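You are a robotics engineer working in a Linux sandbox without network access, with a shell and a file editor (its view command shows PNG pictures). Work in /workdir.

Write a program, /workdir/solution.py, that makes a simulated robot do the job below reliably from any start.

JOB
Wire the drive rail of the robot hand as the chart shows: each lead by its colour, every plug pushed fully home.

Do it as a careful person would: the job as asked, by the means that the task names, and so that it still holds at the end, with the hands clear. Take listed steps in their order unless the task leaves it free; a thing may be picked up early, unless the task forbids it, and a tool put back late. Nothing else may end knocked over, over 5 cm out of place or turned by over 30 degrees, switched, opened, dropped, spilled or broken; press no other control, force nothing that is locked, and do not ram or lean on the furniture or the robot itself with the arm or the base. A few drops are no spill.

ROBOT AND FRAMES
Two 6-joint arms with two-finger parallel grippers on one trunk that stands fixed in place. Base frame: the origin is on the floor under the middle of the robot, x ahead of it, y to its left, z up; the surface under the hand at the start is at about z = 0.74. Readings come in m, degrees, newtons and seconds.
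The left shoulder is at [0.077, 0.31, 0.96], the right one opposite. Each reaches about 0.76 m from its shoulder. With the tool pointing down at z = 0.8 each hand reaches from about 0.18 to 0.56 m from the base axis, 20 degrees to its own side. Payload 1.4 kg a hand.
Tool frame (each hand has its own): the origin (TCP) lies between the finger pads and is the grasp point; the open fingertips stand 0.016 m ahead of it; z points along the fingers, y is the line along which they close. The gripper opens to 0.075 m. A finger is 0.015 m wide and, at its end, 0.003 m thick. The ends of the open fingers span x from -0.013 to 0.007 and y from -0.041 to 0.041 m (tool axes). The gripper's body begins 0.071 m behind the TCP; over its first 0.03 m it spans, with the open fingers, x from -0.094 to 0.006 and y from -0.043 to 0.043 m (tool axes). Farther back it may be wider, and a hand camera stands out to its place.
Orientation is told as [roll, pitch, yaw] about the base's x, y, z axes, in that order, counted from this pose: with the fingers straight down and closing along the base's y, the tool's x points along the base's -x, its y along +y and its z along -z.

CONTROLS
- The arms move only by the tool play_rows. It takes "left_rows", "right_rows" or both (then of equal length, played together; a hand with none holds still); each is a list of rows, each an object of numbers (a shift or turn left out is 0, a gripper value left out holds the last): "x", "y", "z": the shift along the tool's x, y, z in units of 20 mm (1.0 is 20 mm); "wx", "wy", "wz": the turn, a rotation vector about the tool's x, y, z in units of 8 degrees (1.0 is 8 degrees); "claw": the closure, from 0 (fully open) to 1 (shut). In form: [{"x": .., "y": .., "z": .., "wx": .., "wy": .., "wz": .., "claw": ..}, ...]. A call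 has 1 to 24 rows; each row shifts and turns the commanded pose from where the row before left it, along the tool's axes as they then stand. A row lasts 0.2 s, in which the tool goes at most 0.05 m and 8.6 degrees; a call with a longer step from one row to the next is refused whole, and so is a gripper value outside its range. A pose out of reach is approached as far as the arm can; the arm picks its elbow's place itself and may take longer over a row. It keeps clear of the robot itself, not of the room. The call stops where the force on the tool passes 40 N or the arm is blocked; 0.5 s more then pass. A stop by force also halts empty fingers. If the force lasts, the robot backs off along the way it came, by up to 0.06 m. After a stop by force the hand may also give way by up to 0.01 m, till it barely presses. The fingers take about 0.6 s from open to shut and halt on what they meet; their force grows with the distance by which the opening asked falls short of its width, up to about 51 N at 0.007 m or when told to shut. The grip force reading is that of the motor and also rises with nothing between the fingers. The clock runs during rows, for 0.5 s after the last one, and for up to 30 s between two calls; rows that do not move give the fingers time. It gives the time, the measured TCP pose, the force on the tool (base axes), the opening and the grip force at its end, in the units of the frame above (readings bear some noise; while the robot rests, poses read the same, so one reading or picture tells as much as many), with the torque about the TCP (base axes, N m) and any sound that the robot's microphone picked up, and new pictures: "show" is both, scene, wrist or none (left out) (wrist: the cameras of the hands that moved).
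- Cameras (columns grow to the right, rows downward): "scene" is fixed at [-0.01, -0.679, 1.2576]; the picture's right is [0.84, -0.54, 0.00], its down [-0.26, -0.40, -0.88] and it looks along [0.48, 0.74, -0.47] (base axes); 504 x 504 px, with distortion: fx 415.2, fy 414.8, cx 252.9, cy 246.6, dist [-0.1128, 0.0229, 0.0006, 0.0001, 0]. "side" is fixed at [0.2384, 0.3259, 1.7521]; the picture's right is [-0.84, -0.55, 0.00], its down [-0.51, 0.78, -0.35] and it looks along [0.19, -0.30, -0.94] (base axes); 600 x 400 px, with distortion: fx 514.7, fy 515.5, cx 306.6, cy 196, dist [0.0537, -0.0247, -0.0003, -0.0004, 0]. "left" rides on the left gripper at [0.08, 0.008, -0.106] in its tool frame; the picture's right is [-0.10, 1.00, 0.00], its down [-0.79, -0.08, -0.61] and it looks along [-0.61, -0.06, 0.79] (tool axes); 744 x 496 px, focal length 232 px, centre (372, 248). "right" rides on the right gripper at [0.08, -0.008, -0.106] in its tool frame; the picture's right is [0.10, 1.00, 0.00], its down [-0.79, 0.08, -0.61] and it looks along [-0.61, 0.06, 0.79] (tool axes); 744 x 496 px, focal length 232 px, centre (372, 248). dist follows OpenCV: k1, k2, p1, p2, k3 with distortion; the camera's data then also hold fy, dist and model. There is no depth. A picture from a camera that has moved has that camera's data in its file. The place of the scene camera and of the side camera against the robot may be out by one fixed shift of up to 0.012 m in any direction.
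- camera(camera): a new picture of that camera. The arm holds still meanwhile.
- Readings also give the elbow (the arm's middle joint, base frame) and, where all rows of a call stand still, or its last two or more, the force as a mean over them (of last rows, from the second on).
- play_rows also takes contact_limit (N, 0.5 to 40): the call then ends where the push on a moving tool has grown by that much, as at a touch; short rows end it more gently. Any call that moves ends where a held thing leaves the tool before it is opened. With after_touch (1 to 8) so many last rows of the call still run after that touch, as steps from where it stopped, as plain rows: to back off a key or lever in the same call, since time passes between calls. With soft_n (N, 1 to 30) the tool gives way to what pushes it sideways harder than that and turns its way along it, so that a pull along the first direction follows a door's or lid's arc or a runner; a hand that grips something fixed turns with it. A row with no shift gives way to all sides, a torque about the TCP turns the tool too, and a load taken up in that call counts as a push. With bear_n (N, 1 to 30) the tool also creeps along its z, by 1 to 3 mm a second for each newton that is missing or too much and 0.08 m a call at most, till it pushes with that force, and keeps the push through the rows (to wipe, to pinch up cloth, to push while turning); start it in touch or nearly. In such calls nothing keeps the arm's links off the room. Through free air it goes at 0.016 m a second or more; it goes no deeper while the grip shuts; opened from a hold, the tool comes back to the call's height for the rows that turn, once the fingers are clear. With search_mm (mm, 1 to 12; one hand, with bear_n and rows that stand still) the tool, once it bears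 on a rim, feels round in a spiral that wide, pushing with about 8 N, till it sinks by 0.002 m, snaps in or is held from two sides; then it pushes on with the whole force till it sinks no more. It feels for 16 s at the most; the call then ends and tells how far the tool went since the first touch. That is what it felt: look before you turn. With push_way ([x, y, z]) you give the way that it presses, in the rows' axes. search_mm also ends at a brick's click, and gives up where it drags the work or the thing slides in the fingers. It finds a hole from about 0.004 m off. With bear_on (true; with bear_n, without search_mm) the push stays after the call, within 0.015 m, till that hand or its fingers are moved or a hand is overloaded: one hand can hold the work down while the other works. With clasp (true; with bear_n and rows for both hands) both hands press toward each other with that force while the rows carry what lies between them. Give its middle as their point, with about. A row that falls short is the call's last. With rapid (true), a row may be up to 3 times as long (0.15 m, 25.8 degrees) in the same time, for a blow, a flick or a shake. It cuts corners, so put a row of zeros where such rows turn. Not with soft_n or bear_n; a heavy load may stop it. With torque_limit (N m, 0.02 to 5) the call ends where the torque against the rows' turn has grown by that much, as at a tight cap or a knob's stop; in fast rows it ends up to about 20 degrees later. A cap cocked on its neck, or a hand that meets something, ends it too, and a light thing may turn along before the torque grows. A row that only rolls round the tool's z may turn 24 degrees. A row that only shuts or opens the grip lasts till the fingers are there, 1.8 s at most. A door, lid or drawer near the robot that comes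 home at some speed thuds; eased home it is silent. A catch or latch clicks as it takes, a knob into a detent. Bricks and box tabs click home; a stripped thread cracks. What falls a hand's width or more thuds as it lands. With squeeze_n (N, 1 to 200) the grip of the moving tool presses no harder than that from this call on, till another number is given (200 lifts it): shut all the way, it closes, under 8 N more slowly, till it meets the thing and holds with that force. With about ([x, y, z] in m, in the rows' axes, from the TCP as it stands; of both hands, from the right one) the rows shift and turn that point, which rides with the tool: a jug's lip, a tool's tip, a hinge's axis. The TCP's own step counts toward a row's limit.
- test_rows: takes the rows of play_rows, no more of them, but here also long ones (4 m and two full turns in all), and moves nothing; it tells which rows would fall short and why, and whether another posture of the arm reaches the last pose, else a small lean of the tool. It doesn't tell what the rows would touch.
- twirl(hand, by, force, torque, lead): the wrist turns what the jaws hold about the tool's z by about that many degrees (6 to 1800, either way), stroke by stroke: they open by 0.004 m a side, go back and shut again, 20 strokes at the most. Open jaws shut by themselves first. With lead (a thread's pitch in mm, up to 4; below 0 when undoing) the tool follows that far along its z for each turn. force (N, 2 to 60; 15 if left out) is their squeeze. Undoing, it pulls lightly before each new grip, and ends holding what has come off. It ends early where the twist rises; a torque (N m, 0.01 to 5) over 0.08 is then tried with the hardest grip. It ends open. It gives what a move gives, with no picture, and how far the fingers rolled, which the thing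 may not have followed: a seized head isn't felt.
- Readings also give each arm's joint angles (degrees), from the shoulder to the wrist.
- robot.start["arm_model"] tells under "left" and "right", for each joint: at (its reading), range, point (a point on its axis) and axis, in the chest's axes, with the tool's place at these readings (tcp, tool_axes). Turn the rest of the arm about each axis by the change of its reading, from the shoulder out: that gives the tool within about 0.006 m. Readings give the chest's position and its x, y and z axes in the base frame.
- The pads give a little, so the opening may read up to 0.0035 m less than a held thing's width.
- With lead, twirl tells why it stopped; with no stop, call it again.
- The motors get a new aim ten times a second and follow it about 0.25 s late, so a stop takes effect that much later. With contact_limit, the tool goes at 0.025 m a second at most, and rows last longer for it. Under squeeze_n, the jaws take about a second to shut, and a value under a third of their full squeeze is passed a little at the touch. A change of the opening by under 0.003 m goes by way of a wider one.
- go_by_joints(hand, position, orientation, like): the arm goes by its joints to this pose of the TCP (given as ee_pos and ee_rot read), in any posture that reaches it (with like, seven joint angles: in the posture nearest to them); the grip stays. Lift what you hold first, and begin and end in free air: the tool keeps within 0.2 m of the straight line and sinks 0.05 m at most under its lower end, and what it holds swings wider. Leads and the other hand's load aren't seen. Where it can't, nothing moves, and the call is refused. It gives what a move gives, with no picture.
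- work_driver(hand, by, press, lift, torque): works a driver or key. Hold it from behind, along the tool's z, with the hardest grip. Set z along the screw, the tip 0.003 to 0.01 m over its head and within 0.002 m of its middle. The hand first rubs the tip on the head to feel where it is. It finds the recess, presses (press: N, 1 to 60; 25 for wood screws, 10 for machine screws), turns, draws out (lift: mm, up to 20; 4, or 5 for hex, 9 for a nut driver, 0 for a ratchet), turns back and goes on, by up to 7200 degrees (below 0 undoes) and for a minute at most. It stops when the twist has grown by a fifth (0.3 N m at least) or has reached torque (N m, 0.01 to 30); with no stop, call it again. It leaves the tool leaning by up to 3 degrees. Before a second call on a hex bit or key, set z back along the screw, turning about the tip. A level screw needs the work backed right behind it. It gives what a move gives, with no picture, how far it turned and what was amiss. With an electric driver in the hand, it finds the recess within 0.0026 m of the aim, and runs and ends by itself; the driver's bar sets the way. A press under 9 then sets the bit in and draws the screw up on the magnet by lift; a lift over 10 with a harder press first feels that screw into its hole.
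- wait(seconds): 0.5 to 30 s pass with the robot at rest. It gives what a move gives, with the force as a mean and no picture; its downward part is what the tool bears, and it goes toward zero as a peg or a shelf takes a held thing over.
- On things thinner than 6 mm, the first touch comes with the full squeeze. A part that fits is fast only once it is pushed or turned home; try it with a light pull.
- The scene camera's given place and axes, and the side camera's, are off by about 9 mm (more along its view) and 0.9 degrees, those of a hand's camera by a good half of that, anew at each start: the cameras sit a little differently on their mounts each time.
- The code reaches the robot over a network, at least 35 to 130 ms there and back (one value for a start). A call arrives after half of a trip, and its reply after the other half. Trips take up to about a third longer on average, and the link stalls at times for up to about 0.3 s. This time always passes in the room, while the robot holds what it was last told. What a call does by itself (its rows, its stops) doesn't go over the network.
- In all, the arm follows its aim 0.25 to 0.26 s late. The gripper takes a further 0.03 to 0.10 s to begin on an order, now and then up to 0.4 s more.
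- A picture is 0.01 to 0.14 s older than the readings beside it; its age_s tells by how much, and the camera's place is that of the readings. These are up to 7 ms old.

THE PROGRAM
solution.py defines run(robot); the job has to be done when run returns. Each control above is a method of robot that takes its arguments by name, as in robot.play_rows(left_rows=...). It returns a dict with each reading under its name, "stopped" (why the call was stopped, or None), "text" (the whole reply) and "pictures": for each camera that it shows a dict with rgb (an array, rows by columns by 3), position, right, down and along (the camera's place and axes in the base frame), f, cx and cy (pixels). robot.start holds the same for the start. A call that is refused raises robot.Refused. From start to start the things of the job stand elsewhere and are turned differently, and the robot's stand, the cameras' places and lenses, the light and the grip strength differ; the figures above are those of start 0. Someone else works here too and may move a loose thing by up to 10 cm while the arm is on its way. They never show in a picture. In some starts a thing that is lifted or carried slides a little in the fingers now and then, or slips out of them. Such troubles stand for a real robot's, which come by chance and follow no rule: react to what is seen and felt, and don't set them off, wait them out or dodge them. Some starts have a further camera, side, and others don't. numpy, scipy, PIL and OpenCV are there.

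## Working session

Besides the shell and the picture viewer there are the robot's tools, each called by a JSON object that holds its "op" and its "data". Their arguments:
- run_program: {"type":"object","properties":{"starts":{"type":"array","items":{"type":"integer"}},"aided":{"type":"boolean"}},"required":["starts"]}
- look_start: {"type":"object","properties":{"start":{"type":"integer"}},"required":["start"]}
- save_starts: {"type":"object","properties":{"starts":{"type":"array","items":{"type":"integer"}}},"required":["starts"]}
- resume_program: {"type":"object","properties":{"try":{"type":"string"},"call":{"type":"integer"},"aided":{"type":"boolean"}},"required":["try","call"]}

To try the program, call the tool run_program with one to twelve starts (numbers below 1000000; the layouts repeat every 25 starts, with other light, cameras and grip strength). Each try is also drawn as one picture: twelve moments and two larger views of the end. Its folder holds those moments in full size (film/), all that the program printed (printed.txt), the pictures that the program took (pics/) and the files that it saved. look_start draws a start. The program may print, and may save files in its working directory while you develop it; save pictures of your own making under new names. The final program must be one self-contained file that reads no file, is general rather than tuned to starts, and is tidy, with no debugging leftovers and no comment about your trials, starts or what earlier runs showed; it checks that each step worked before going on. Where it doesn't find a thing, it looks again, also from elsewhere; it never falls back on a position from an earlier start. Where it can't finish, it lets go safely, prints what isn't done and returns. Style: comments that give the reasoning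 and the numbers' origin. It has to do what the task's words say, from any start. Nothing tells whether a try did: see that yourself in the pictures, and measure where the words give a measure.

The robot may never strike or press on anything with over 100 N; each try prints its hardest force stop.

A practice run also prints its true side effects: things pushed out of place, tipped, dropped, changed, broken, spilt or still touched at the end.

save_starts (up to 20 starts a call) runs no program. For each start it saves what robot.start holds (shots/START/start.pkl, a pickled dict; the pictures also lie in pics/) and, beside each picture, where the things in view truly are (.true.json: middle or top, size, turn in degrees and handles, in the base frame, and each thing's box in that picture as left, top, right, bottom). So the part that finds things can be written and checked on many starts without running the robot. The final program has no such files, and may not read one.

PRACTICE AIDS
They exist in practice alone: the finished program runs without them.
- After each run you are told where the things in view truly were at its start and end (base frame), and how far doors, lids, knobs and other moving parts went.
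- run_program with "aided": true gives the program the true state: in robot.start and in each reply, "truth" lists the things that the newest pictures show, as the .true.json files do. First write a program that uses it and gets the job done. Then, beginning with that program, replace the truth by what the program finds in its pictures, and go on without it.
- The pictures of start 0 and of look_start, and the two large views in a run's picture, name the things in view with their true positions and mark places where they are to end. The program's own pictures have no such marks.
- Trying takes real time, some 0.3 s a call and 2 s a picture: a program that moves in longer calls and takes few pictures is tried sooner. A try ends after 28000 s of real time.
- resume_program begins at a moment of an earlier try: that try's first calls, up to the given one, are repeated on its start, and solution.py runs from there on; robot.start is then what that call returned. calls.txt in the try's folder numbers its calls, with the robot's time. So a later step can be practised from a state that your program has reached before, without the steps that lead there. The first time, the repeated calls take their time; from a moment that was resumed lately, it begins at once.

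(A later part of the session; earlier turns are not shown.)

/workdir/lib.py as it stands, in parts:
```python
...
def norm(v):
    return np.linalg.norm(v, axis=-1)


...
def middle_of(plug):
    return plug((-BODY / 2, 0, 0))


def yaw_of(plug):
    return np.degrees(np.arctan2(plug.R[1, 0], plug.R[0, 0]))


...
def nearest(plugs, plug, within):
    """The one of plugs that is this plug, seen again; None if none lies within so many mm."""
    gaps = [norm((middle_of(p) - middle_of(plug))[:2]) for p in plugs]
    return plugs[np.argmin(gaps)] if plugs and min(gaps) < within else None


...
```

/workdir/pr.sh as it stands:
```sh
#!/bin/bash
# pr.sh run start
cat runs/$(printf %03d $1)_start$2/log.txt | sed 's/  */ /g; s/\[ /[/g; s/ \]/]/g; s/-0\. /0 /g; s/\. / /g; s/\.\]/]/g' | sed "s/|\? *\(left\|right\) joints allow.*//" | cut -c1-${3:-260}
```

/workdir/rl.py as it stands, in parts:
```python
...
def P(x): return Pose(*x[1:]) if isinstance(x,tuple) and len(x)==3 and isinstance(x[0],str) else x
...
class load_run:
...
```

```bash
cd /workdir; ./pr.sh 14 12 175 | grep -vE '^cal|travel off|survey|^ carry \[[^]]*\] w 1[25]\.[0-9] *$|plan|pair' | grep -A70 "== ('green', 521" | head -60
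```

```text
== ('green', 521, 575)
 m71 green 575 crowd 0.000 right [-152.1 -557.4 6.6] [1.5 -0.1 -68.4] ggg n 28
 902 r d43 hover: [-147.3 -570.3 6.2] [0.3 0.2 -69] share 1.00 moved [0 -0.8 -0.4] w 24.4 n 14
 907 r d44 shut: [-145.3 -570 6.7] [0.2 -0.1 -68.4] share 0.87 heel 1.72 covered 0.00 held [-17.7 0 26.4] w 14.8 n 14
 carry [-2.7 0.3 -2.1] w 14.8
 914 r d45 standoff: [-29.1 -576.2 36.2] [-0.9 0.8 -0.4] share 0.99 px 0.32 slid [-0.4 0.1 0.1] da [0 1 0.1] covered 0.00 w 15.1 n 25
 in [-1.5 0 0.3] F10 [7.7 0.5 2.4] F16 [12.2 1.4 3.3] F21 [15.5 2.3 4.3] F26 [20.2 2 5.2]S F31 [21.6 2.2 6.6] F0 [15.5 1 1]
 m72 partner [5.2 21.9] len 288/298 gg n 37
 m73 partner [14.4 31.8 37.9] len 288/300 ggg n 35
 m74 green 521 crowd 0.062 False [-28.2 -587.4 7.1] [0.7 0.5 -57.4] gg n 30
 972 r d46 pinch: [-21.2 -598.3 7] [0.7 0.5 -57.4] way [-43.1 67.4 0] heel [-79.3 -521.3 1.7] pitch [0 -20 -30.6] w 2.6 n 11
 m75 partner [4.7 14.6] len 291/298 gg n 36
 m76 partner [19.5] len 291/301 g n 36
 m77 green 521 crowd 0.110 False [-23.4 -529.7 6.3] [3.2 0.3 -30.6] gg n 32
 1003 r d47 pinch: [-12.2 -536.3 6.2] [3.2 0.3 -30.6] way [-33.9 -8.7 0] heel [-83.9 -492.1 1.5] pitch [0 -20 -22.6] w 3.1 n 13
 m78 partner [2.5 9.1] len 291/298 gg n 38
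 m79 partner [25 51] len 288/301 gg n 35
 m80 green 521 crowd 0.132 False [-29.4 -539.5 6.5] [4 0.4 -28.6] gg n 31
 1031 r d48 pinch: [-17.9 -545.7 6.4] [4 0.4 -28.6] way [-47.1 44.8 0] heel [-90 -501.8 1.4] pitch [0 -20 -23.7] w 2.9 n 11
 m81 partner [3.9 8.6] len 288/298 gg n 37
 m82 partner [28.8 55.6] len 279/302 gg n 36
 m83 partner [18.3 18.6] len 294/302 gg n 35
 m84 partner [-2 0.6] len 282/292 gg n 41
 m85 partner [32.8 36.2] len 297/309 gg n 30
 m86 partner [14.1 18.1] len 285/298 gg n 32
 m87 partner [-3.7 -3.4] len 294/302 gg n 35
 m88 partner [2.9 6] len 288/298 gg n 37
 m89 partner [34.9] len 282/302 g n 35
 m90 partner [15.6 16.1] len 294/303 gg n 35
 m91 partner [-2 0.2] len 285/292 gg n 41
 m92 partner [24.9 28.4] len 300/309 gg n 30
 m93 partner [14.6 18.2] len 285/298 gg n 33
 m94 partner [-5.1 -5] len 303/302 gg n 35
== ('green', 427, 481)
 m98 partner [3 6.6] len 288/300 gg n 38
 m99 partner [23.3 27] len 288/302 gg n 35
 m100 partner [6.3] len 285/303 g n 30
 m101 green 481 crowd 0.062 right [-27.2 -514.3 6.5] [3.5 -0.2 -19.2] gg n 30
 1137 r d49 pinch: [-15 -518.6 6.5] [3.5 -0.2 -19.2] way [-31.5 -15.2 0] heel [-96.7 -485.7 1.3] pitch [0 -20 -13.2] w 2.6 n 19
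 m102 partner [5.5 7.6] len 282/299 gg n 36
 m103 partner [1918.4 2255.9] len 81/301 gg n 35
 m104 partner [15.6 19] len 279/302 gg n 31
 m105 partner [-3.3 -1.7] len 282/292 gg n 43
 m106 partner [18.7 22.9] len 285/309 gg n 28
 m107 partner [-0.4 0.3] len 297/299 gg n 35
 m108 partner [6.9 10.9] len 276/302 gg n 37
 m109 partner [2.6 4.6] len 282/298 gg n 36
 m110 partner [24.4 27.1] len 288/302 gg n 34
 m111 partner [8.5 12.1] len 279/302 gg n 31
 m112 partner [-3.8 -1.9] len 282/292 gg n 42
 m113 partner [21 25.2] len 285/309 gg n 28
 m114 partner [0.7 1.5] len 297/298 gg n 35
 m115 partner [6.4 10.4] len 279/301 gg n 37
 m116 green 481 crowd 0.128 right [-43.9 -520 6.8] [2.8 -0.3 -20.6] gg n 31
 1207 r d50 pinch: [-31.8 -524.6 6.9] [2.8 -0.3 -20.6] way [-60.9 22.8 0] heel [-101.3 -495.7 1.4] pitch [0 -20 -18.5] w 3.1 n 15
 m117 partner [6.3 12.7] len 279/299 gg n 35
 m118 partner [24.8 29.6] len 285/302 gg n 34
 m119 partner [8.9 16.7] len 279/303 gg n 31
 m120 green 481 crowd 0.081 right [-42 -517.4 6.4] [2.2 -0.6 -20.1] gg n 30
 1233 r d51 hover: [-28.8 -522.2 6.8] [1.3 -0.3 -19.9] share 1.00 moved [1 -0.4 0.3] w 24.2 n 18
```

```bash
cd /workdir && ./pr.sh 14 12 150 | grep -E '^ m[0-9]+ (red|yel|blu|gre)|==|NOSNAP|STOP|turn' | sed -n '12,40p' | cut -c1-170;  cat > ms.py <<'E'
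import sys,cv2,numpy as np
# ms.py run start cols scale n n n ... (maps; dN for close-ups)
a=sys.argv; d=f'runs/{int(a[1]):03d}_start{a[2]}'; c=int(a[3]); s=float(a[4])
ims=[cv2.resize(cv2.imread(f'{d}/d{int(n[1:]):03d}.png' if n[0]=='d' else f'{d}/m{int(n):03d}.jpg'),(int(1000*s),int(720*s)),interpolation=cv2.INTER_AREA) for n in a[5:]]
while len(ims)%c: ims.append(ims[0]*0)
cv2.imwrite('v/a.png',np.vstack([np.hstack(ims[i:i+c]) for i in range(0,len(ims),c)]))
E
python ms.py 14 12 4 .45 3 55 60 63 66 71 72 74 77 80 87 120
```

```text
 m22 red 216 crowd 0.000 left [-60.8 -65.3 6.3] [0 0.6 -20.4] rgg n 24
 NOSNAP [-2.6 1.5 -0.3] F10 [7.3 0.3 1.1] F16 [11.4 1.2 1.6] F21 [13 2.4 2.1] F26 [13.9 3.1 2.8] F31 [15.1 3.6 3.5] F35 [16.1 4.7 4.2] F0 [7 0.7 0.3]
 m24 red 216 crowd 0.000 left [-48.4 -64.1 6.4] [0 0.6 -19.6] rgg n 24
 STOP left [-52.4 -70.3 30.9]
 m26 red 216 crowd 0.001 left [-48.1 -64.7 6.3] [0 0.7 -19.6] rgg n 20
 m28 red 216 crowd 0.000 left [-71.1 -65.4 6.1] [0 0.8 -24.7] rgg n 23
== ('green', 330, 387)
 m32 green 387 crowd 0.000 right [-62.4 -384.8 6.5] [1.9 -0.9 -15.7] gggg n 39
 m34 green 330 crowd 0.000 right [-28.6 -335.4 6.4] [-1.4 0.3 9.5] gg n 40
== ('green', 427, 481)
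 m39 green 427 crowd 0.000 right [-157.4 -423.4 6.4] [-0.2 -0.6 14.5] gggggg n 29
== ('green', 615, 669)
 m64 green 615 crowd 0.000 right [-41.7 -648.1 6.9] [0.7 -0.7 -1.3] ggggg n 26
 m66 green 669 crowd 0.000 right [-40.2 -691.7 6.5] [4.5 -0.6 -18.9] gggg n 24
== ('green', 521, 575)
 m71 green 575 crowd 0.000 right [-152.1 -557.4 6.6] [1.5 -0.1 -68.4] ggg n 28
 m74 green 521 crowd 0.062 False [-28.2 -587.4 7.1] [0.7 0.5 -57.4] gg n 30
 m77 green 521 crowd 0.110 False [-23.4 -529.7 6.3] [3.2 0.3 -30.6] gg n 32
 m80 green 521 crowd 0.132 False [-29.4 -539.5 6.5] [4 0.4 -28.6] gg n 31
== ('green', 427, 481)
 m101 green 481 crowd 0.062 right [-27.2 -514.3 6.5] [3.5 -0.2 -19.2] gg n 30
 m116 green 481 crowd 0.128 right [-43.9 -520 6.8] [2.8 -0.3 -20.6] gg n 31
 m120 green 481 crowd 0.081 right [-42 -517.4 6.4] [2.2 -0.6 -20.1] gg n 30
== ('green', 521, 575)
 m132 green 521 crowd 0.083 False [-35.3 -492.9 6.9] [-4.6 -0.8 3.6] g n 32
```

View /workdir/v/a.png

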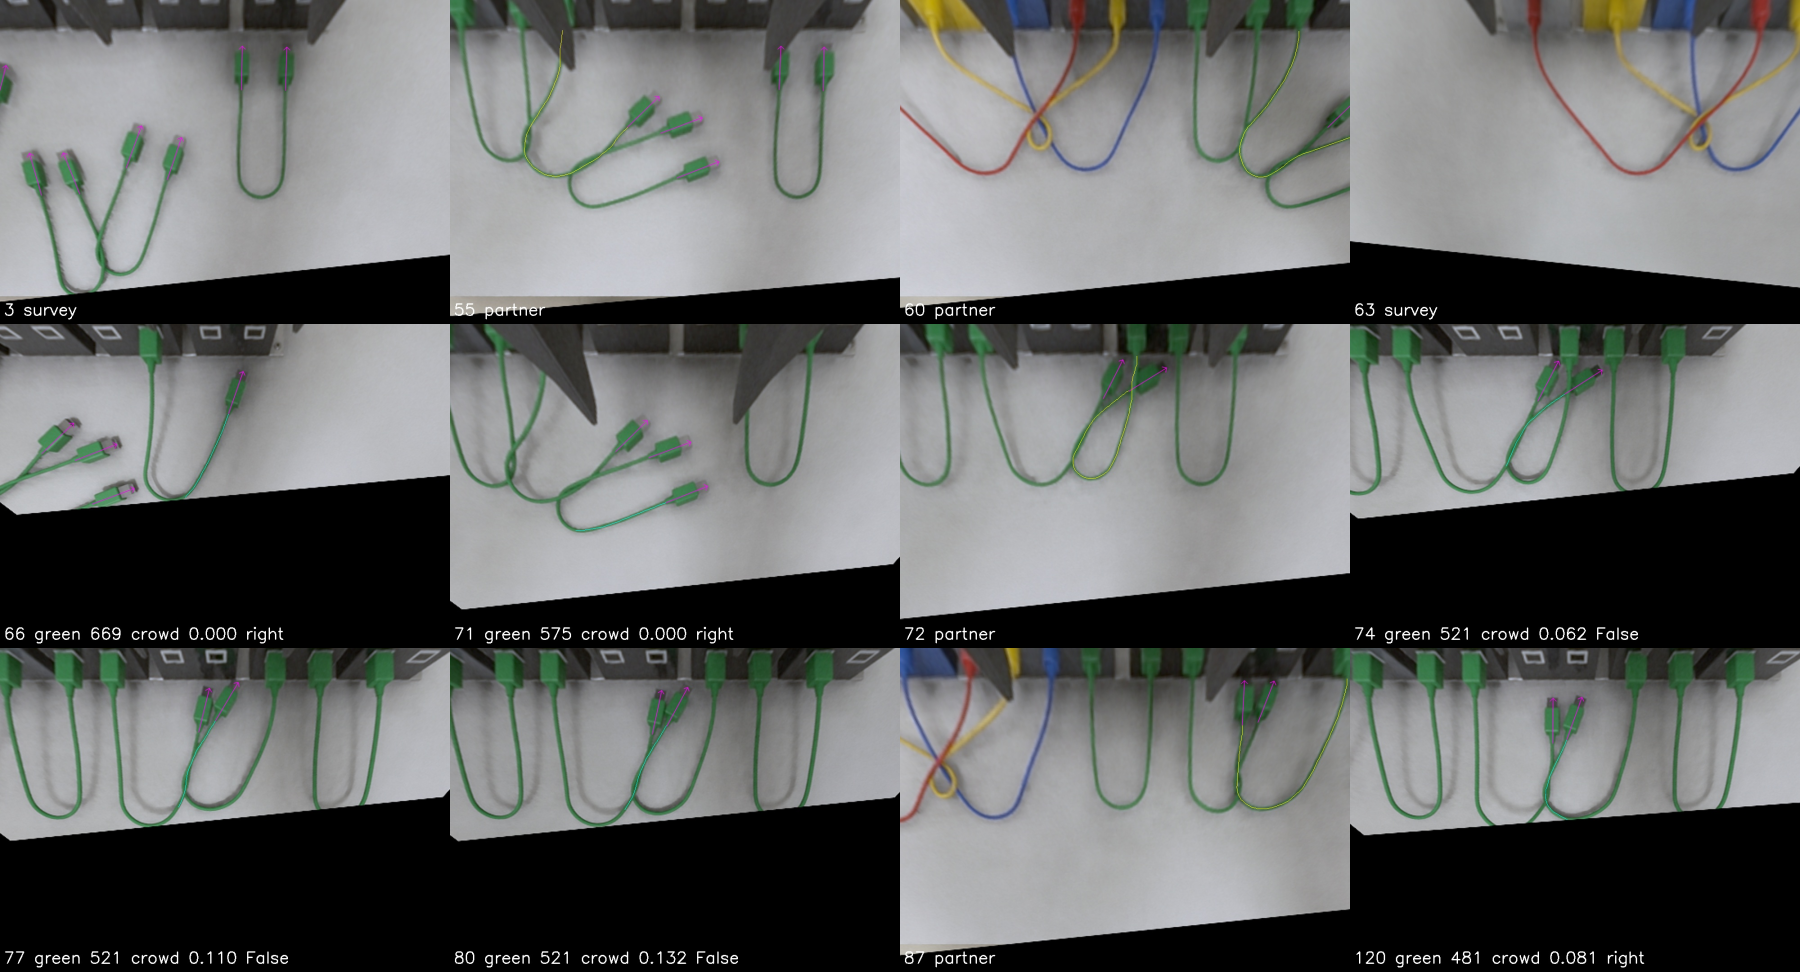

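```bash
cd /workdir && cat > m28.py <<'E'
from rl import *
import sys,re
run=int(sys.argv[1])
for st in sys.argv[2:]:
    V=load_run(run,st); R=V.R; mi=0; di=0
    for i,r in enumerate(R):
        if r['colour'] is None: mi+=1
        else: di+=1
        if r['name']=='pinch':
            p=P(r['plug']); nx=next((x for x in R[i+1:] if x['colour'] is None and x['plugs'].get(r['colour']) and nearest([P(q) for q in x['plugs'][r['colour']]],p,110)),None)
            if nx is None: continue
            q=nearest([P(q) for q in nx['plugs'][r['colour']]],p,110)
            print(st,f'm{mi} d{di}',r['colour'][:3],middle_of(p)[:2].round(),f'{yaw_of(p):.0f}','k',f"{norm(r['heel'][:2]-p((-36,0,0))[:2]):.0f}",'z',f"{r['heel'][2]:.1f}",'w',f"{r['width']:.1f}",'way',r['way'][:2].round(),'got',(middle_of(q)-middle_of(p))[:2].round(),f'{yaw_of(q):.0f}')
E
python m28.py 14 12 14 15 17 20 21 22 | sed 's/\. / /g; s/\.\]/]/g; s/  */ /g; s/\[ /[/g'
```

```text
12 m26 d24 red [-48 -65] -20 k 11 z 1.8 w 4.4 way [-35 3] got [-23 -1] -24
12 m74 d46 gre [-28 -587] -57 k 61 z 1.7 w 2.6 way [-43 67] got [5 58] -31
12 m77 d47 gre [-23 -530] -31 k 48 z 1.5 w 3.1 way [-34 -9] got [-6 -10] -31
12 m80 d48 gre [-29 -539] -29 k 48 z 1.4 w 2.9 way [-47 45] got [3 25] -19
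12 m101 d49 gre [-27 -514] -19 k 52 z 1.3 w 2.6 way [-32 -15] got [-16 -6] -20
12 m116 d50 gre [-44 -520] -21 k 39 z 1.4 w 3.1 way [-61 23] got [2 2] -19
12 m132 d54 gre [-35 -493] 4 k 13 z 1.6 w 1.3 way [-33 -11] got [-32 -14] -8
14 m29 d24 gre [-58 -608] -37 k 12 z -0.5 w 4.2 way [-40 30] got [-32 11] -54
14 m31 d25 gre [-91 -598] -54 k 13 z 0.5 w 1.5 way [-32 14] got [-39 5] -76
14 m52 d44 blu [-68 -213] 33 k 29 z 1.3 w 2.7 way [-55 -35] got [-72 -6] 69
14 m58 d49 blu [-86 -221] 49 k 12 z 0.3 w 3.0 way [-29 -20] got [2 -1] 44
14 m60 d50 blu [-84 -223] 44 k 10 z 1.2 w 1.9 way [-65 1] got [-47 5] 59
14 m62 d51 blu [-131 -218] 59 k 13 z 1.2 w 1.7 way [-35 1] got [-38 12] 84
14 m66 d54 blu [-112 -231] 59 k 12 z 1.3 w 1.5 way [-35 1] got [-20 9] 62
14 m68 d55 blu [-132 -222] 62 k 13 z 1.4 w 1.3 way [-35 -1] got [-26 9] 80
14 m75 d58 blu [-113 -231] 59 k 12 z 1.6 w 1.5 way [-35 0] got [-35 12] 76
14 m77 d59 blu [-149 -219] 75 k 13 z 0.9 w 1.5 way [-34 -9] got [-32 -6] 91
14 m83 d64 blu [-47 -234] 15 k 39 z 1.4 w 2.7 way [-63 -17] got [-88 3] 55
15 m6 d4 blu [-29 -266] -3 k 68 z 1.5 w 2.0 way [-64 -13] got [-39 63] 53
15 m10 d7 blu [-68 -204] 54 k 9 z 1.1 w 4.6 way [-35 -5] got [-30 4] 77
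15 m20 d14 yel [-57 -146] -21 k 5 z 1.3 w 5.6 way [-61 23] got [-55 9] -49
17 m32 d7 gre [-18 -376] -9 k 14 z 1.2 w 0.0 way [-49 8] got [-8 -20] -11
17 m55 d26 gre [-102 -385] 61 k 12 z 0.3 w 3.8 way [-25 -25] got [-22 -6] 75
20 m9 d4 gre [-65 -428] -40 k 11 z 1.9 w 4.2 way [-38 32] got [-6 -18] -31
20 m83 d37 yel [-42 -153] -14 k 8 z 1.8 w 5.4 way [-34 8] got [-27 -3] -30
21 m20 d16 gre [-91 -483] 55 k 10 z 2.1 w 4.4 way [-20 -29] got [-10 -1] 62
21 m22 d17 gre [-100 -485] 62 k 11 z 2.0 w 1.3 way [-24 -25] got [-15 -3] 72
21 m26 d22 gre [-115 -481] 71 k 11 z 2.1 w 5.1 way [-31 -15] got [-19 -9] 75
21 m30 d27 gre [-133 -491] 78 k 11 z 2.5 w 4.4 way [-33 -11] got [-22 -2] 89
21 m52 d46 yel [-61 -162] -25 k 11 z 1.5 w 4.4 way [-45 21] got [-43 4] -51
21 m60 d53 red [-63 -72] -23 k 6 z 1.5 w 5.3 way [-35 5] got [-28 -4] -40
22 m26 d18 gre [-26 -605] 3 k 15 z 1.3 w 2.1 way [-33 -11] got [1 -5] -1
22 m28 d19 gre [-26 -610] -0 k 11 z 1.4 w 4.6 way [-34 -9] got [-1 -17] -13
22 m30 d20 gre [-28 -626] -14 k 10 z 1.3 w 4.6 way [-35 -1] got [-4 2] -13
22 m45 d35 gre [-125 -600] 20 k 11 z 0.7 w 4.2 way [-35 -3] got [-33 -7] 12
22 m73 d53 yel [-47 -160] -18 k 13 z 4.1 w 0.0 way [-62 20] got [-0 -2] -19
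22 m75 d54 yel [-49 -162] -21 k 14 z 4.0 w 0.0 way [-47 18] got [-0 -2] -21
22 m77 d55 yel [-50 -163] -22 k 17 z 4.1 w 0.0 way [-46 19] got [2 3] -17
22 m80 d56 yel [-49 -161] -21 k 15 z 2.2 w 2.5 way [-47 18] got [-34 9] -32
22 m82 d57 yel [-83 -153] -35 k 12 z 4.2 w 0.0 way [-35 3] got [4 2] -29
```

```bash
cd /workdir && for s in 12 21 22; do ./pr.sh 14 $s 190 | grep -B3 -A1 NOSNAP | grep -E 'standoff|NOSNAP|home' | sed "s/^/$s/; s/\[-[0-9. -]*\] \[[0-9. -]*\] share/share/"; done; echo; ./pr.sh 14 22 200 | grep -A14 'blue 151 crowd 0.00' | grep -E 'standoff|^ in|miss|shut' | tail -4;  ./pr.sh 14 20 200 | grep -A9 'green 387 crowd' | grep -E 'standoff|^ in|miss|shut' | tail -3
```

```text
12 340 l d20 standoff: share 1.00 px 0.37 slid [-2.5 0.1 0.9] da [0 1.5 -0.1] covered 0.00 w 12.5 n 26
12 NOSNAP [-2.6 1.5 -0.3] F10 [7.3 0.3 1.1] F16 [11.4 1.2 1.6] F21 [13 2.4 2.1] F26 [13.9 3.1 2.8] F31 [15.1 3.6 3.5] F35 [16.1 4.7 4.2] F0 [7 0.7 0.3]
12 362 l d21 home: [-4.4 -216 40.8] [-1.3 2.1 -0.8] tip [5.6 -0.2 -0] w 12.5 n 20
21 352 r d20 standoff: share 0.84 px 0.61 slid [-2.1 -0.1 0.7] da [0 2.9 -0.1] covered 0.00 w 15.0 n 31
21 NOSNAP [-2 0 -0.1] F10 [8 -0.4 2.8] F16 [12 -0.5 4] F21 [14.5 -0.9 5.1] F26 [15.9 -1.5 6] F31 [17.1 -1.2 6.4] F35 [18.5 -1.3 7.6] F0 [12.5 1.3 2.8]
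21 377 r d21 home: [-1.7 -521.3 41.3] [0.7 1.3 0.4] tip [11.3 -0.2 0.5] w 15.0 n 24
21 478 r d25 standoff: share 0.79 px 1.70 slid [-0.8 -0.1 1.1] da [0 -6.5 0.1] covered 0.00 w 15.0 n 33
21 NOSNAP [-2.7 0.4 -0.4] F10 [5.6 -0.6 0.5] F16 [8.6 -0.5 0.3] F21 [13 -0.9 0.8] F26 [15.6 -1.1 1.9] F31 [17 -1.2 2.6] F35 [18.8 -1 4] F0 [12.2 2 -0.5]
21 500 r d26 home: [-1.4 -521.3 38.1] [0.6 1.2 0.4] tip [11.5 -0.3 -2.7] w 15.0 n 24
22 642 r d33 standoff: share 0.96 px 1.13 slid [1.2 0.1 -1.7] da [0 -4.2 -0.1] covered 0.00 w 14.8 n 19
22 NOSNAP F0 [-0.6 3 -1.7] [-1.8 -1 0.7] F10 [4.6 -0.9 0.2] F16 [5.7 -1.5 0.3] F21 [6.8 -2.6 0.9] F26 [7.8 -2.3 0.9] F31 [-5.2 -2.2 -1.9] F35 [-4.6 -3.1 -1.7] F0 [2.4 -3 -0.9]
22 662 r d34 home: [-11.1 -669.4 39.6] [0.2 -1.3 0.2] tip [1.9 -0.3 -0.6] w 14.8 n 15
22 1288 l d67 standoff: share 0.77 px 0.36 slid [-1.7 0 0.7] da [0 1 -0.2] covered 0.00 w 12.3 n 10
22 NOSNAP [-0.8 0.4 0.7] F10 [7.1 -0.6 1.6] F16 [10.9 -1.1 2.6] F21 [13.6 -1 2.8] F26 [14.7 -1.3 3.4] F31 [15.5 -1.3 4.2] F35 [9.1 -0.9 0.3] F0 [9.1 0.3 0.4]
22 1304 l d68 home: [-1.2 -0.3 39.9] [0.5 0.2 0.1] tip [8.8 -0.3 -0.6] w 12.3 n 8

 938 l d48 shut: [-37.4 -216.5 6.9] [0.3 0 19.5] share 0.75 heel 2.05 covered 0.00 held [-9.8 0 21.1] w 12.5 n 16
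 944 l d49 standoff: [-27.4 -147.8 38.4] [0.8 0.4 0.6] share 0.44 px 2.08 slid [-3 -0.4 0.2] da [0 -1.9 -0.1] covered 0.00 w 12.5 n 27
 in [-2.2 0.2 0.1] F10 [7.8 -0.1 1.5] F16 [12.5 0.7 2.8] F21 [15.8 0.9 3.4] F26 [19.4 0.6 4.3]S F31 [20.5 0.9 5.1] F0 [13.8 1.2 0]
 255 l d6 shut: [-85.7 -421.7 7.2] [0.1 -0.1 -52.6] share 0.57 heel 2.31 covered 0.00 held [-10.4 0 21.6] w 15.4 n 8
 261 l d7 standoff: [-30.3 -386.2 40.3] [-0.3 0 -0.2] share 0.84 px 1.24 slid [-3.2 -0.1 0.6] da [0 -2.3 0] covered 0.00 w 15.0 n 37
 in [-1.9 1 -0.7] F10 [8.8 1.7 0.7] F16 [14.9 3.6 1] F21 [19.2 4.8 1.7]S F26 [20.8 6.1 2.1] F0 [14.6 2.5 -1.3]
```

```bash
cd /workdir && ls && wc -l src/*.py dbg.py && cat build.sh
```

```text
a5.py
a6.py
a7.py
all5.pkl
ba0.pkl
ba1.pkl
build.sh
dbg.py
exp1.py
exp2.py
exp3.py
exp4.py
exp5.py
exp6.py
exp7.py
exp8.py
exp9.py
explib.py
lib.py
m1.py
m10.py
m11.py
m12.py
m13.py
m14.py
m15.py
m16.py
m17.py
m18.py
m19.py
m2.py
m20.py
m21.py
m22.py
m23.py
m24.py
m25.py
m26.py
m27.py
m28.py
m3.py
m4.py
m5.py
m6.py
m7.py
m8.py
m9.py
maps.py
masks0.pkl
ms.py
ortho.npy
pics
plugs0.pkl
poses5.pkl
pr.sh
rl.py
runs
sheet.py
shots
sight_12_0.pkl
sight_12_4.pkl
sol_v2.py
sol_v3.py
solution.py
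src
start0
state9.pkl
tl.py
truth_stats.py
undef.py
up.py
v
    8 src/a_head.py
   73 src/b_geom.py
  192 src/c_rail.py
  179 src/d_plug.py
  105 src/e_cord.py
  259 src/f_hand.py
  509 src/g_job.py
   75 dbg.py
 1400 total
#!/bin/bash
# build.sh [extra files]: library parts -> lib.py; with extra files -> solution.py
cd /workdir; cat src/*.py > lib.py
if [ $# -gt 0 ]; then cat lib.py "$@" > solution.py; fi
```

```bash
cd /workdir && cat src/a_head.py src/b_geom.py src/c_rail.py
```

```text
"""Wires the drive rail: seven leads, fourteen plugs, as the chart beside it shows."""
import cv2
import numpy as np
from scipy.spatial.transform import Rotation

TABLE_Z = 740
# Hue, half the width of its range, and saturation of each lead, with the table taken as white.
HUES = {"red": (0, 20, 0.72), "yellow": (44, 16, 0.82), "green": (128, 32, 0.54), "blue": (224, 18, 0.68)}

# ---------------------------------------------------------------- poses and pictures

class Pose:
    """A rigid placement: the columns of R are its axes, t is its origin."""

    def __init__(self, R=None, t=(0, 0, 0)):
        self.R = np.eye(3) if R is None else np.array(R, float)
        self.t = np.array(t, float)

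    def __mul__(self, other):
        return Pose(self.R @ other.R, self(other.t))

    def __call__(self, points):
        return np.asarray(points, float) @ self.R.T + self.t

    def inv(self):
        return Pose(self.R.T, -self.t @ self.R)

    def moved(self, shift=(0, 0, 0), turn=(0, 0, 0)):
        """Shifted, and turned about its own origin (degrees), both in the parent's axes."""
        return Pose(rot(turn) @ self.R, self.t + shift)


def rot(vector):
    return cv2.Rodrigues(np.radians(np.asarray(vector, float)))[0]


def turn_of(R):
    return np.degrees(Rotation.from_matrix(R).as_rotvec())


def norm(v):
    return np.linalg.norm(v, axis=-1)


def sample(image, uv, border=0):
    uv = np.asarray(uv, np.float32)
    return cv2.remap(image, uv[..., 0], uv[..., 1], cv2.INTER_LINEAR, borderValue=border)


class View:
    """One picture of a hand camera. read is its pose as told, pose the true one in the rail's frame."""

    def __init__(self, picture, white=(1, 1, 1)):
        self.white = white  #D
        self.rgb = picture["rgb"] / np.float32(white)
        self.grey = cv2.cvtColor(self.rgb, cv2.COLOR_RGB2GRAY)
        self.f = picture["f"]
        self.centre = np.array([picture["cx"], picture["cy"]]) - 0.5    # pixel middles are whole numbers
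        axes = np.array([picture["right"], picture["down"], picture["along"]]).T
        self.read = Pose(Rotation.from_matrix(axes).as_matrix(), 1000 * np.array(picture["position"]))
        self.pose, self.agree = None, 0     # agree: how many patches of the rail's print confirm the pose
        self.tints = {}

    def project(self, points, pose=None):
        pose = pose or self.pose
        local = (np.asarray(points, float) - pose.t) @ pose.R
        return self.f * local[..., :2] / np.maximum(local[..., 2:], 1) + self.centre

    def inside(self, uv, margin=2):
        return ((uv >= margin) & (uv < np.array(self.grey.shape[::-1]) - 1 - margin)).all(-1)

    def tint(self, colour):
        """How much of this lead's colour each pixel has, 0 to 1. Shade changes neither hue nor saturation."""
        if not self.tints:
            hue, saturation, value = cv2.split(cv2.cvtColor(cv2.GaussianBlur(self.rgb, (0, 0), 0.6),
                                                            cv2.COLOR_RGB2HSV))
            saturation *= value / np.maximum(value, 35)     # in the dark, noise passes for colour
            for name, (middle, half, full) in HUES.items():
                near = np.clip((half - abs((hue - middle + 180) % 360 - 180)) / 6 + 0.5, 0, 1)
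                self.tints[name] = near * np.clip((saturation - 0.08) / (full - 0.08), 0, 1)
        return self.tints[colour]

# ---------------------------------------------------------------- the rail

SOCKET_Z = 40.5
FACE_Z = (6, 82)
DRIVE_SOCKETS = [("IN", -20, 9.7), ("OUT", 20, 21.3)]
# Name, middle, width, paint, title (middle, width, height), sockets (label, offset, the label's width).
MODULES = [
    ("24 V SUPPLY", 0, 68, (165, 165, 165), (0.4, 60.0, 7.0), [("OUT", 0, 21.3)]),
    ("STOP BOX", 78, 58, (220, 170, 20), (78.0, 50.5, 7.0), [("OUT", 0, 21.3)]),
    ("TOUCH AMP", 151, 58, (45, 85, 160), (150.6, 50.3, 6.2), [("OUT", 0, 21.3)]),
    ("HAND CONTROLLER", 273, 156, (90, 92, 95), (273.0, 133.2, 9.3),
     [("POWER", -57, 30.3), ("STOP", -19, 27.0), ("TOUCH", 19, 29.8), ("BUS", 57, 21.0)]),
    ("DRIVE 1", 407, 80, (50, 50, 50), (407.0, 61.3, 11.2), DRIVE_SOCKETS),
    ("DRIVE 2", 501, 80, (50, 50, 50), (501.3, 61.6, 11.2), DRIVE_SOCKETS),
    ("DRIVE 3", 595, 80, (50, 50, 50), (595.3, 60.3, 11.2), DRIVE_SOCKETS),
    ("DRIVE 4", 689, 80, (50, 50, 50), (689.8, 63.2, 11.2), DRIVE_SOCKETS),
]
PAINTED = {"yellow": ["STOP BOX"], "blue": ["TOUCH AMP"]}      # modules in a lead's colour
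TITLE_Z, LABEL_Z, LABEL_HEIGHT, RULE_Z = 71.35, 57.6, 7.0, 61.5
FACE_SCALE = 2          # pixels a millimetre in the drawing of the front
FACE_CORNER = (-60, 100)


def socket_pose(u):
    """The pose of a plug that is fully home in the socket u mm along the rail."""
    return Pose(t=(0, -u, SOCKET_Z))


def module_corners(name):
    middle, width = next(module[1:3] for module in MODULES if module[0] == name)
    return np.array([(x, side * width / 2 - middle, z) for x in (0, 50) for side in (1, -1) for z in FACE_Z])


def face_points(scale):
    """The points of the front's plane that the pixels of its drawing stand for."""
    u, z = np.meshgrid(FACE_CORNER[0] + np.arange(int(820 * scale)) / scale,
                       FACE_CORNER[1] - np.arange(int(110 * scale)) / scale)
    return np.stack([0 * u, -u, z], -1)


def draw_front():
    """Draws the rail's front; gives the picture and the patches (u, z, half width, half height) to follow."""
    fine = 8
    paint = np.full((110 * fine, 820 * fine, 3), 130, np.uint8)

    def px(u, z):
        return round((u - FACE_CORNER[0]) * fine), round((FACE_CORNER[1] - z) * fine)

    def box(u, z, width, height, colour):
        cv2.rectangle(paint, px(u - width / 2, z + height / 2), px(u + width / 2, z - height / 2), colour, -1)

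    def write(text, u, z, width, height, colour):
        # OpenCV's stroke letters, spaced like the bold sans-serif print (steps and margins in 1/100 em).
        steps = {" ": 28, "I": 28, "L": 61, "T": 61, "M": 83, "O": 78, "W": 94, **dict.fromkeys("EPSVXY", 67),
                 **dict.fromkeys("1234", 56)}
        ends = np.cumsum([0] + [steps.get(c, 72) for c in text])
        margins = np.array([1 if c in "ATVWXY4" else 4 if c in "COS123" else 7 for c in text])
        spans = np.c_[ends[:-1] + margins, ends[1:] - margins].astype(float)
        spans = u - width / 2 + width * (spans - spans[0, 0]) / (spans[-1, 1] - spans[0, 0])
        pen = 0.18 * height
        for letter, (a, b) in zip(text, spans):
            if letter == " ":
                continue
            glyph = cv2.putText(np.zeros((80, 80), np.uint8), letter, (10, 60), cv2.FONT_HERSHEY_SIMPLEX, 2, 255)
            rows, cols = np.nonzero(glyph)
            across = (cols - cols.mean()) / max(np.ptp(cols), 1)
            across = across - (across.min() + across.max()) / 2
            up = 0.5 - (rows - rows.min()) / np.ptp(rows)
            for p, q in zip(across, up):
                cv2.circle(paint, px((a + b) / 2 + p * (b - a - pen), z + q * (height - pen)),
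                           round(pen * fine / 2), colour, -1)

    patches = []
    for name, middle, width, colour, (title_u, title_width, title_height), sockets in MODULES:
        ink = (40, 40, 40) if colour[0] > 150 else (220, 220, 220)
        box(middle, np.mean(FACE_Z), width, np.ptp(FACE_Z), colour)
        box(middle, RULE_Z, width - 5, 0.5, ink)
        write(name, title_u, TITLE_Z, title_width, title_height, ink)
        parts = round(title_width / 22)
        patches += [(middle + title_width * ((k + 0.5) / parts - 0.5), TITLE_Z, title_width / parts / 2 + 1, 7.5)
                    for k in range(parts)]
        for label, offset, label_width in sockets:
            u = middle + offset
            write(label, u, LABEL_Z, label_width, LABEL_HEIGHT, ink)
            if label == "BUS" or name.startswith("DRIVE"):
                box(u, SOCKET_Z, 17.6, 14.0, (200, 200, 200))
                box(u, SOCKET_Z, 13.2, 9.4, (35, 35, 35))
            else:
                barrel = label == "POWER" or "SUPPLY" in name
                for radius, shade in ((6.0, 0.7 * np.mean(colour)), (5.3, 215), (3.4 if barrel else 2.3, 35)):
                    cv2.circle(paint, px(u, SOCKET_Z), round(radius * fine), (shade,) * 3, -1)
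            patches += [(u, SOCKET_Z, 12, 10), (u, LABEL_Z, label_width / 2 + 2.5, 6.5)]
    step = fine // FACE_SCALE
    return cv2.GaussianBlur(paint.astype(np.float32), (0, 0), 0.55 * fine)[::step, ::step], np.array(patches)


FRONT, PATCHES = draw_front()
FRONT_GREY = cv2.cvtColor(FRONT, cv2.COLOR_RGB2GRAY)
FRONT_POINTS = face_points(FACE_SCALE)


def peak(score):
    """Column and row of a score map's highest point, between pixels; None if it lies on the rim."""
    row, col = np.unravel_index(score.argmax(), score.shape)
    if not (0 < row < score.shape[0] - 1 and 0 < col < score.shape[1] - 1):
        return None

    def vertex(a, b, c):
        return 0.5 * (a - c) / min(a - 2 * b + c, -1e-9)

    return np.array([col + vertex(*score[row, col - 1:col + 2]), row + vertex(*score[row - 1:row + 2, col])])


def match_patches(view, pose, reach, least):
    """Looks for each patch of the front within reach mm; gives their points, pixels and match scores."""
    uv = view.project(FRONT_POINTS, pose)
    flat, seen = sample(view.grey, uv), view.inside(uv)
    reach = int(reach * FACE_SCALE)
    points, pixels, scores = [], [], []
    for u, z, half_u, half_z in PATCHES:
        col, row = round((u - FACE_CORNER[0]) * FACE_SCALE), round((FACE_CORNER[1] - z) * FACE_SCALE)
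        w, h = int(half_u * FACE_SCALE), int(half_z * FACE_SCALE)
        if not seen[row - h:row + h + 1:h, col - w:col + w + 1:w].all():
            continue
        score = cv2.matchTemplate(flat[row - h - reach:row + h + reach + 1, col - w - reach:col + w + reach + 1],
                                  FRONT_GREY[row - h:row + h + 1, col - w:col + w + 1], cv2.TM_CCOEFF_NORMED)
        best = peak(score)
        if best is not None and score.max() > least:
            shift = (best - reach) / FACE_SCALE
            points.append(FRONT_POINTS[row, col])
            pixels.append(view.project(FRONT_POINTS[row, col] - [0, shift[0], shift[1]], pose))
            scores.append(score.max())
    return np.array(points), np.array(pixels), np.array(scores)


def fit_camera(view, guess, points, pixels, spread):
    """The camera pose that maps points to pixels; spread (mm, degrees) is the trust in the guess."""
    weight = 1 / np.repeat(spread, 3)
    x = np.zeros(6)

    def misses(x):
        return (view.project(points, guess.moved(x[:3], x[3:])) - pixels).ravel()

    for scale in (3, 2, 1, 0.5, 0.3, 0.3):      # pixels; a shrinking scale sheds patches that are half hidden
        miss = misses(x)
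        slope = np.array([(misses(x + step) - miss) / 0.01 for step in 0.01 * np.eye(6)]).T
        trust = np.repeat(1 / (1 + (norm(miss.reshape(-1, 2)) / scale) ** 2), 2) / 0.3 ** 2
        x -= np.linalg.solve(slope.T * trust @ slope + np.diag(weight ** 2),
                             slope.T @ (trust * miss) + weight ** 2 * x)
    return guess.moved(x[:3], x[3:]), int((norm(misses(x).reshape(-1, 2)) < 1).sum())


def follow_rail(view, guess, spread, reaches=(7, 2)):
    """Refines a camera pose on the rail's print. Gives the pose and the number of patches that agree."""
    pose, agree = guess, 0
    for reach in reaches:
        points, pixels, _ = match_patches(view, pose, reach, 0.6)
        if len(points) < 5:
            return guess, 0
        pose, agree = fit_camera(view, guess, points, pixels, spread)
    return pose, agree


def search_rail(view):
    """Finds the rail with no earlier knowledge but that it stands level, ahead of the camera.

    Pieces of the front are sought at many distances and angles; the best finds are grown into whole fits.
    """
    cell = 2    # mm a pixel

    def detail(grey):
        grey = np.log(grey + 15)
        return cv2.GaussianBlur(grey, (0, 0), 0.8) - cv2.GaussianBlur(grey, (0, 0), 3)

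    small = detail(FRONT_GREY[::cell * FACE_SCALE, ::cell * FACE_SCALE])
    pieces = [(a, small[(FACE_CORNER[1] - 78) // cell:(FACE_CORNER[1] - 28) // cell,
                        (a - FACE_CORNER[0]) // cell:(b - FACE_CORNER[0]) // cell])
              for a, b in ((-30, 176), (200, 346), (372, 536), (560, 724))]
    u, z = np.meshgrid(np.arange(-700, 700, cell), np.arange(130, -30, -cell))
    plane = np.stack([0 * u, -u, z], -1)
    found = [[] for _ in pieces]
    for distance in 150 * 1.04 ** np.arange(28):
        for yaw in (-15, -10, -5, 0, 5, 10, 15):
            pose = Pose(rot((0, 0, yaw)) @ view.read.R, (-distance, 0, view.read.t[2] - TABLE_Z))
            flat = detail(sample(view.grey, view.project(plane, pose), float(view.grey.mean())))
            for finds, (start, piece) in zip(found, pieces):
                score = cv2.matchTemplate(flat + 0.01 * np.float32(u % 4), piece, cv2.TM_CCOEFF_NORMED)
                row, col = np.unravel_index(score.argmax(), score.shape)
                finds.append((score.max(), pose.moved((0, u[row, col] - start, 78 - z[row, col]))))
    guesses = [pose for finds in found for _, pose in sorted(finds, key=lambda f: -f[0])[:3]]
    return max((follow_rail(view, pose, (20, 4), (6, 6, 6, 6, 2)) for pose in guesses), key=lambda f: f[1])
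```

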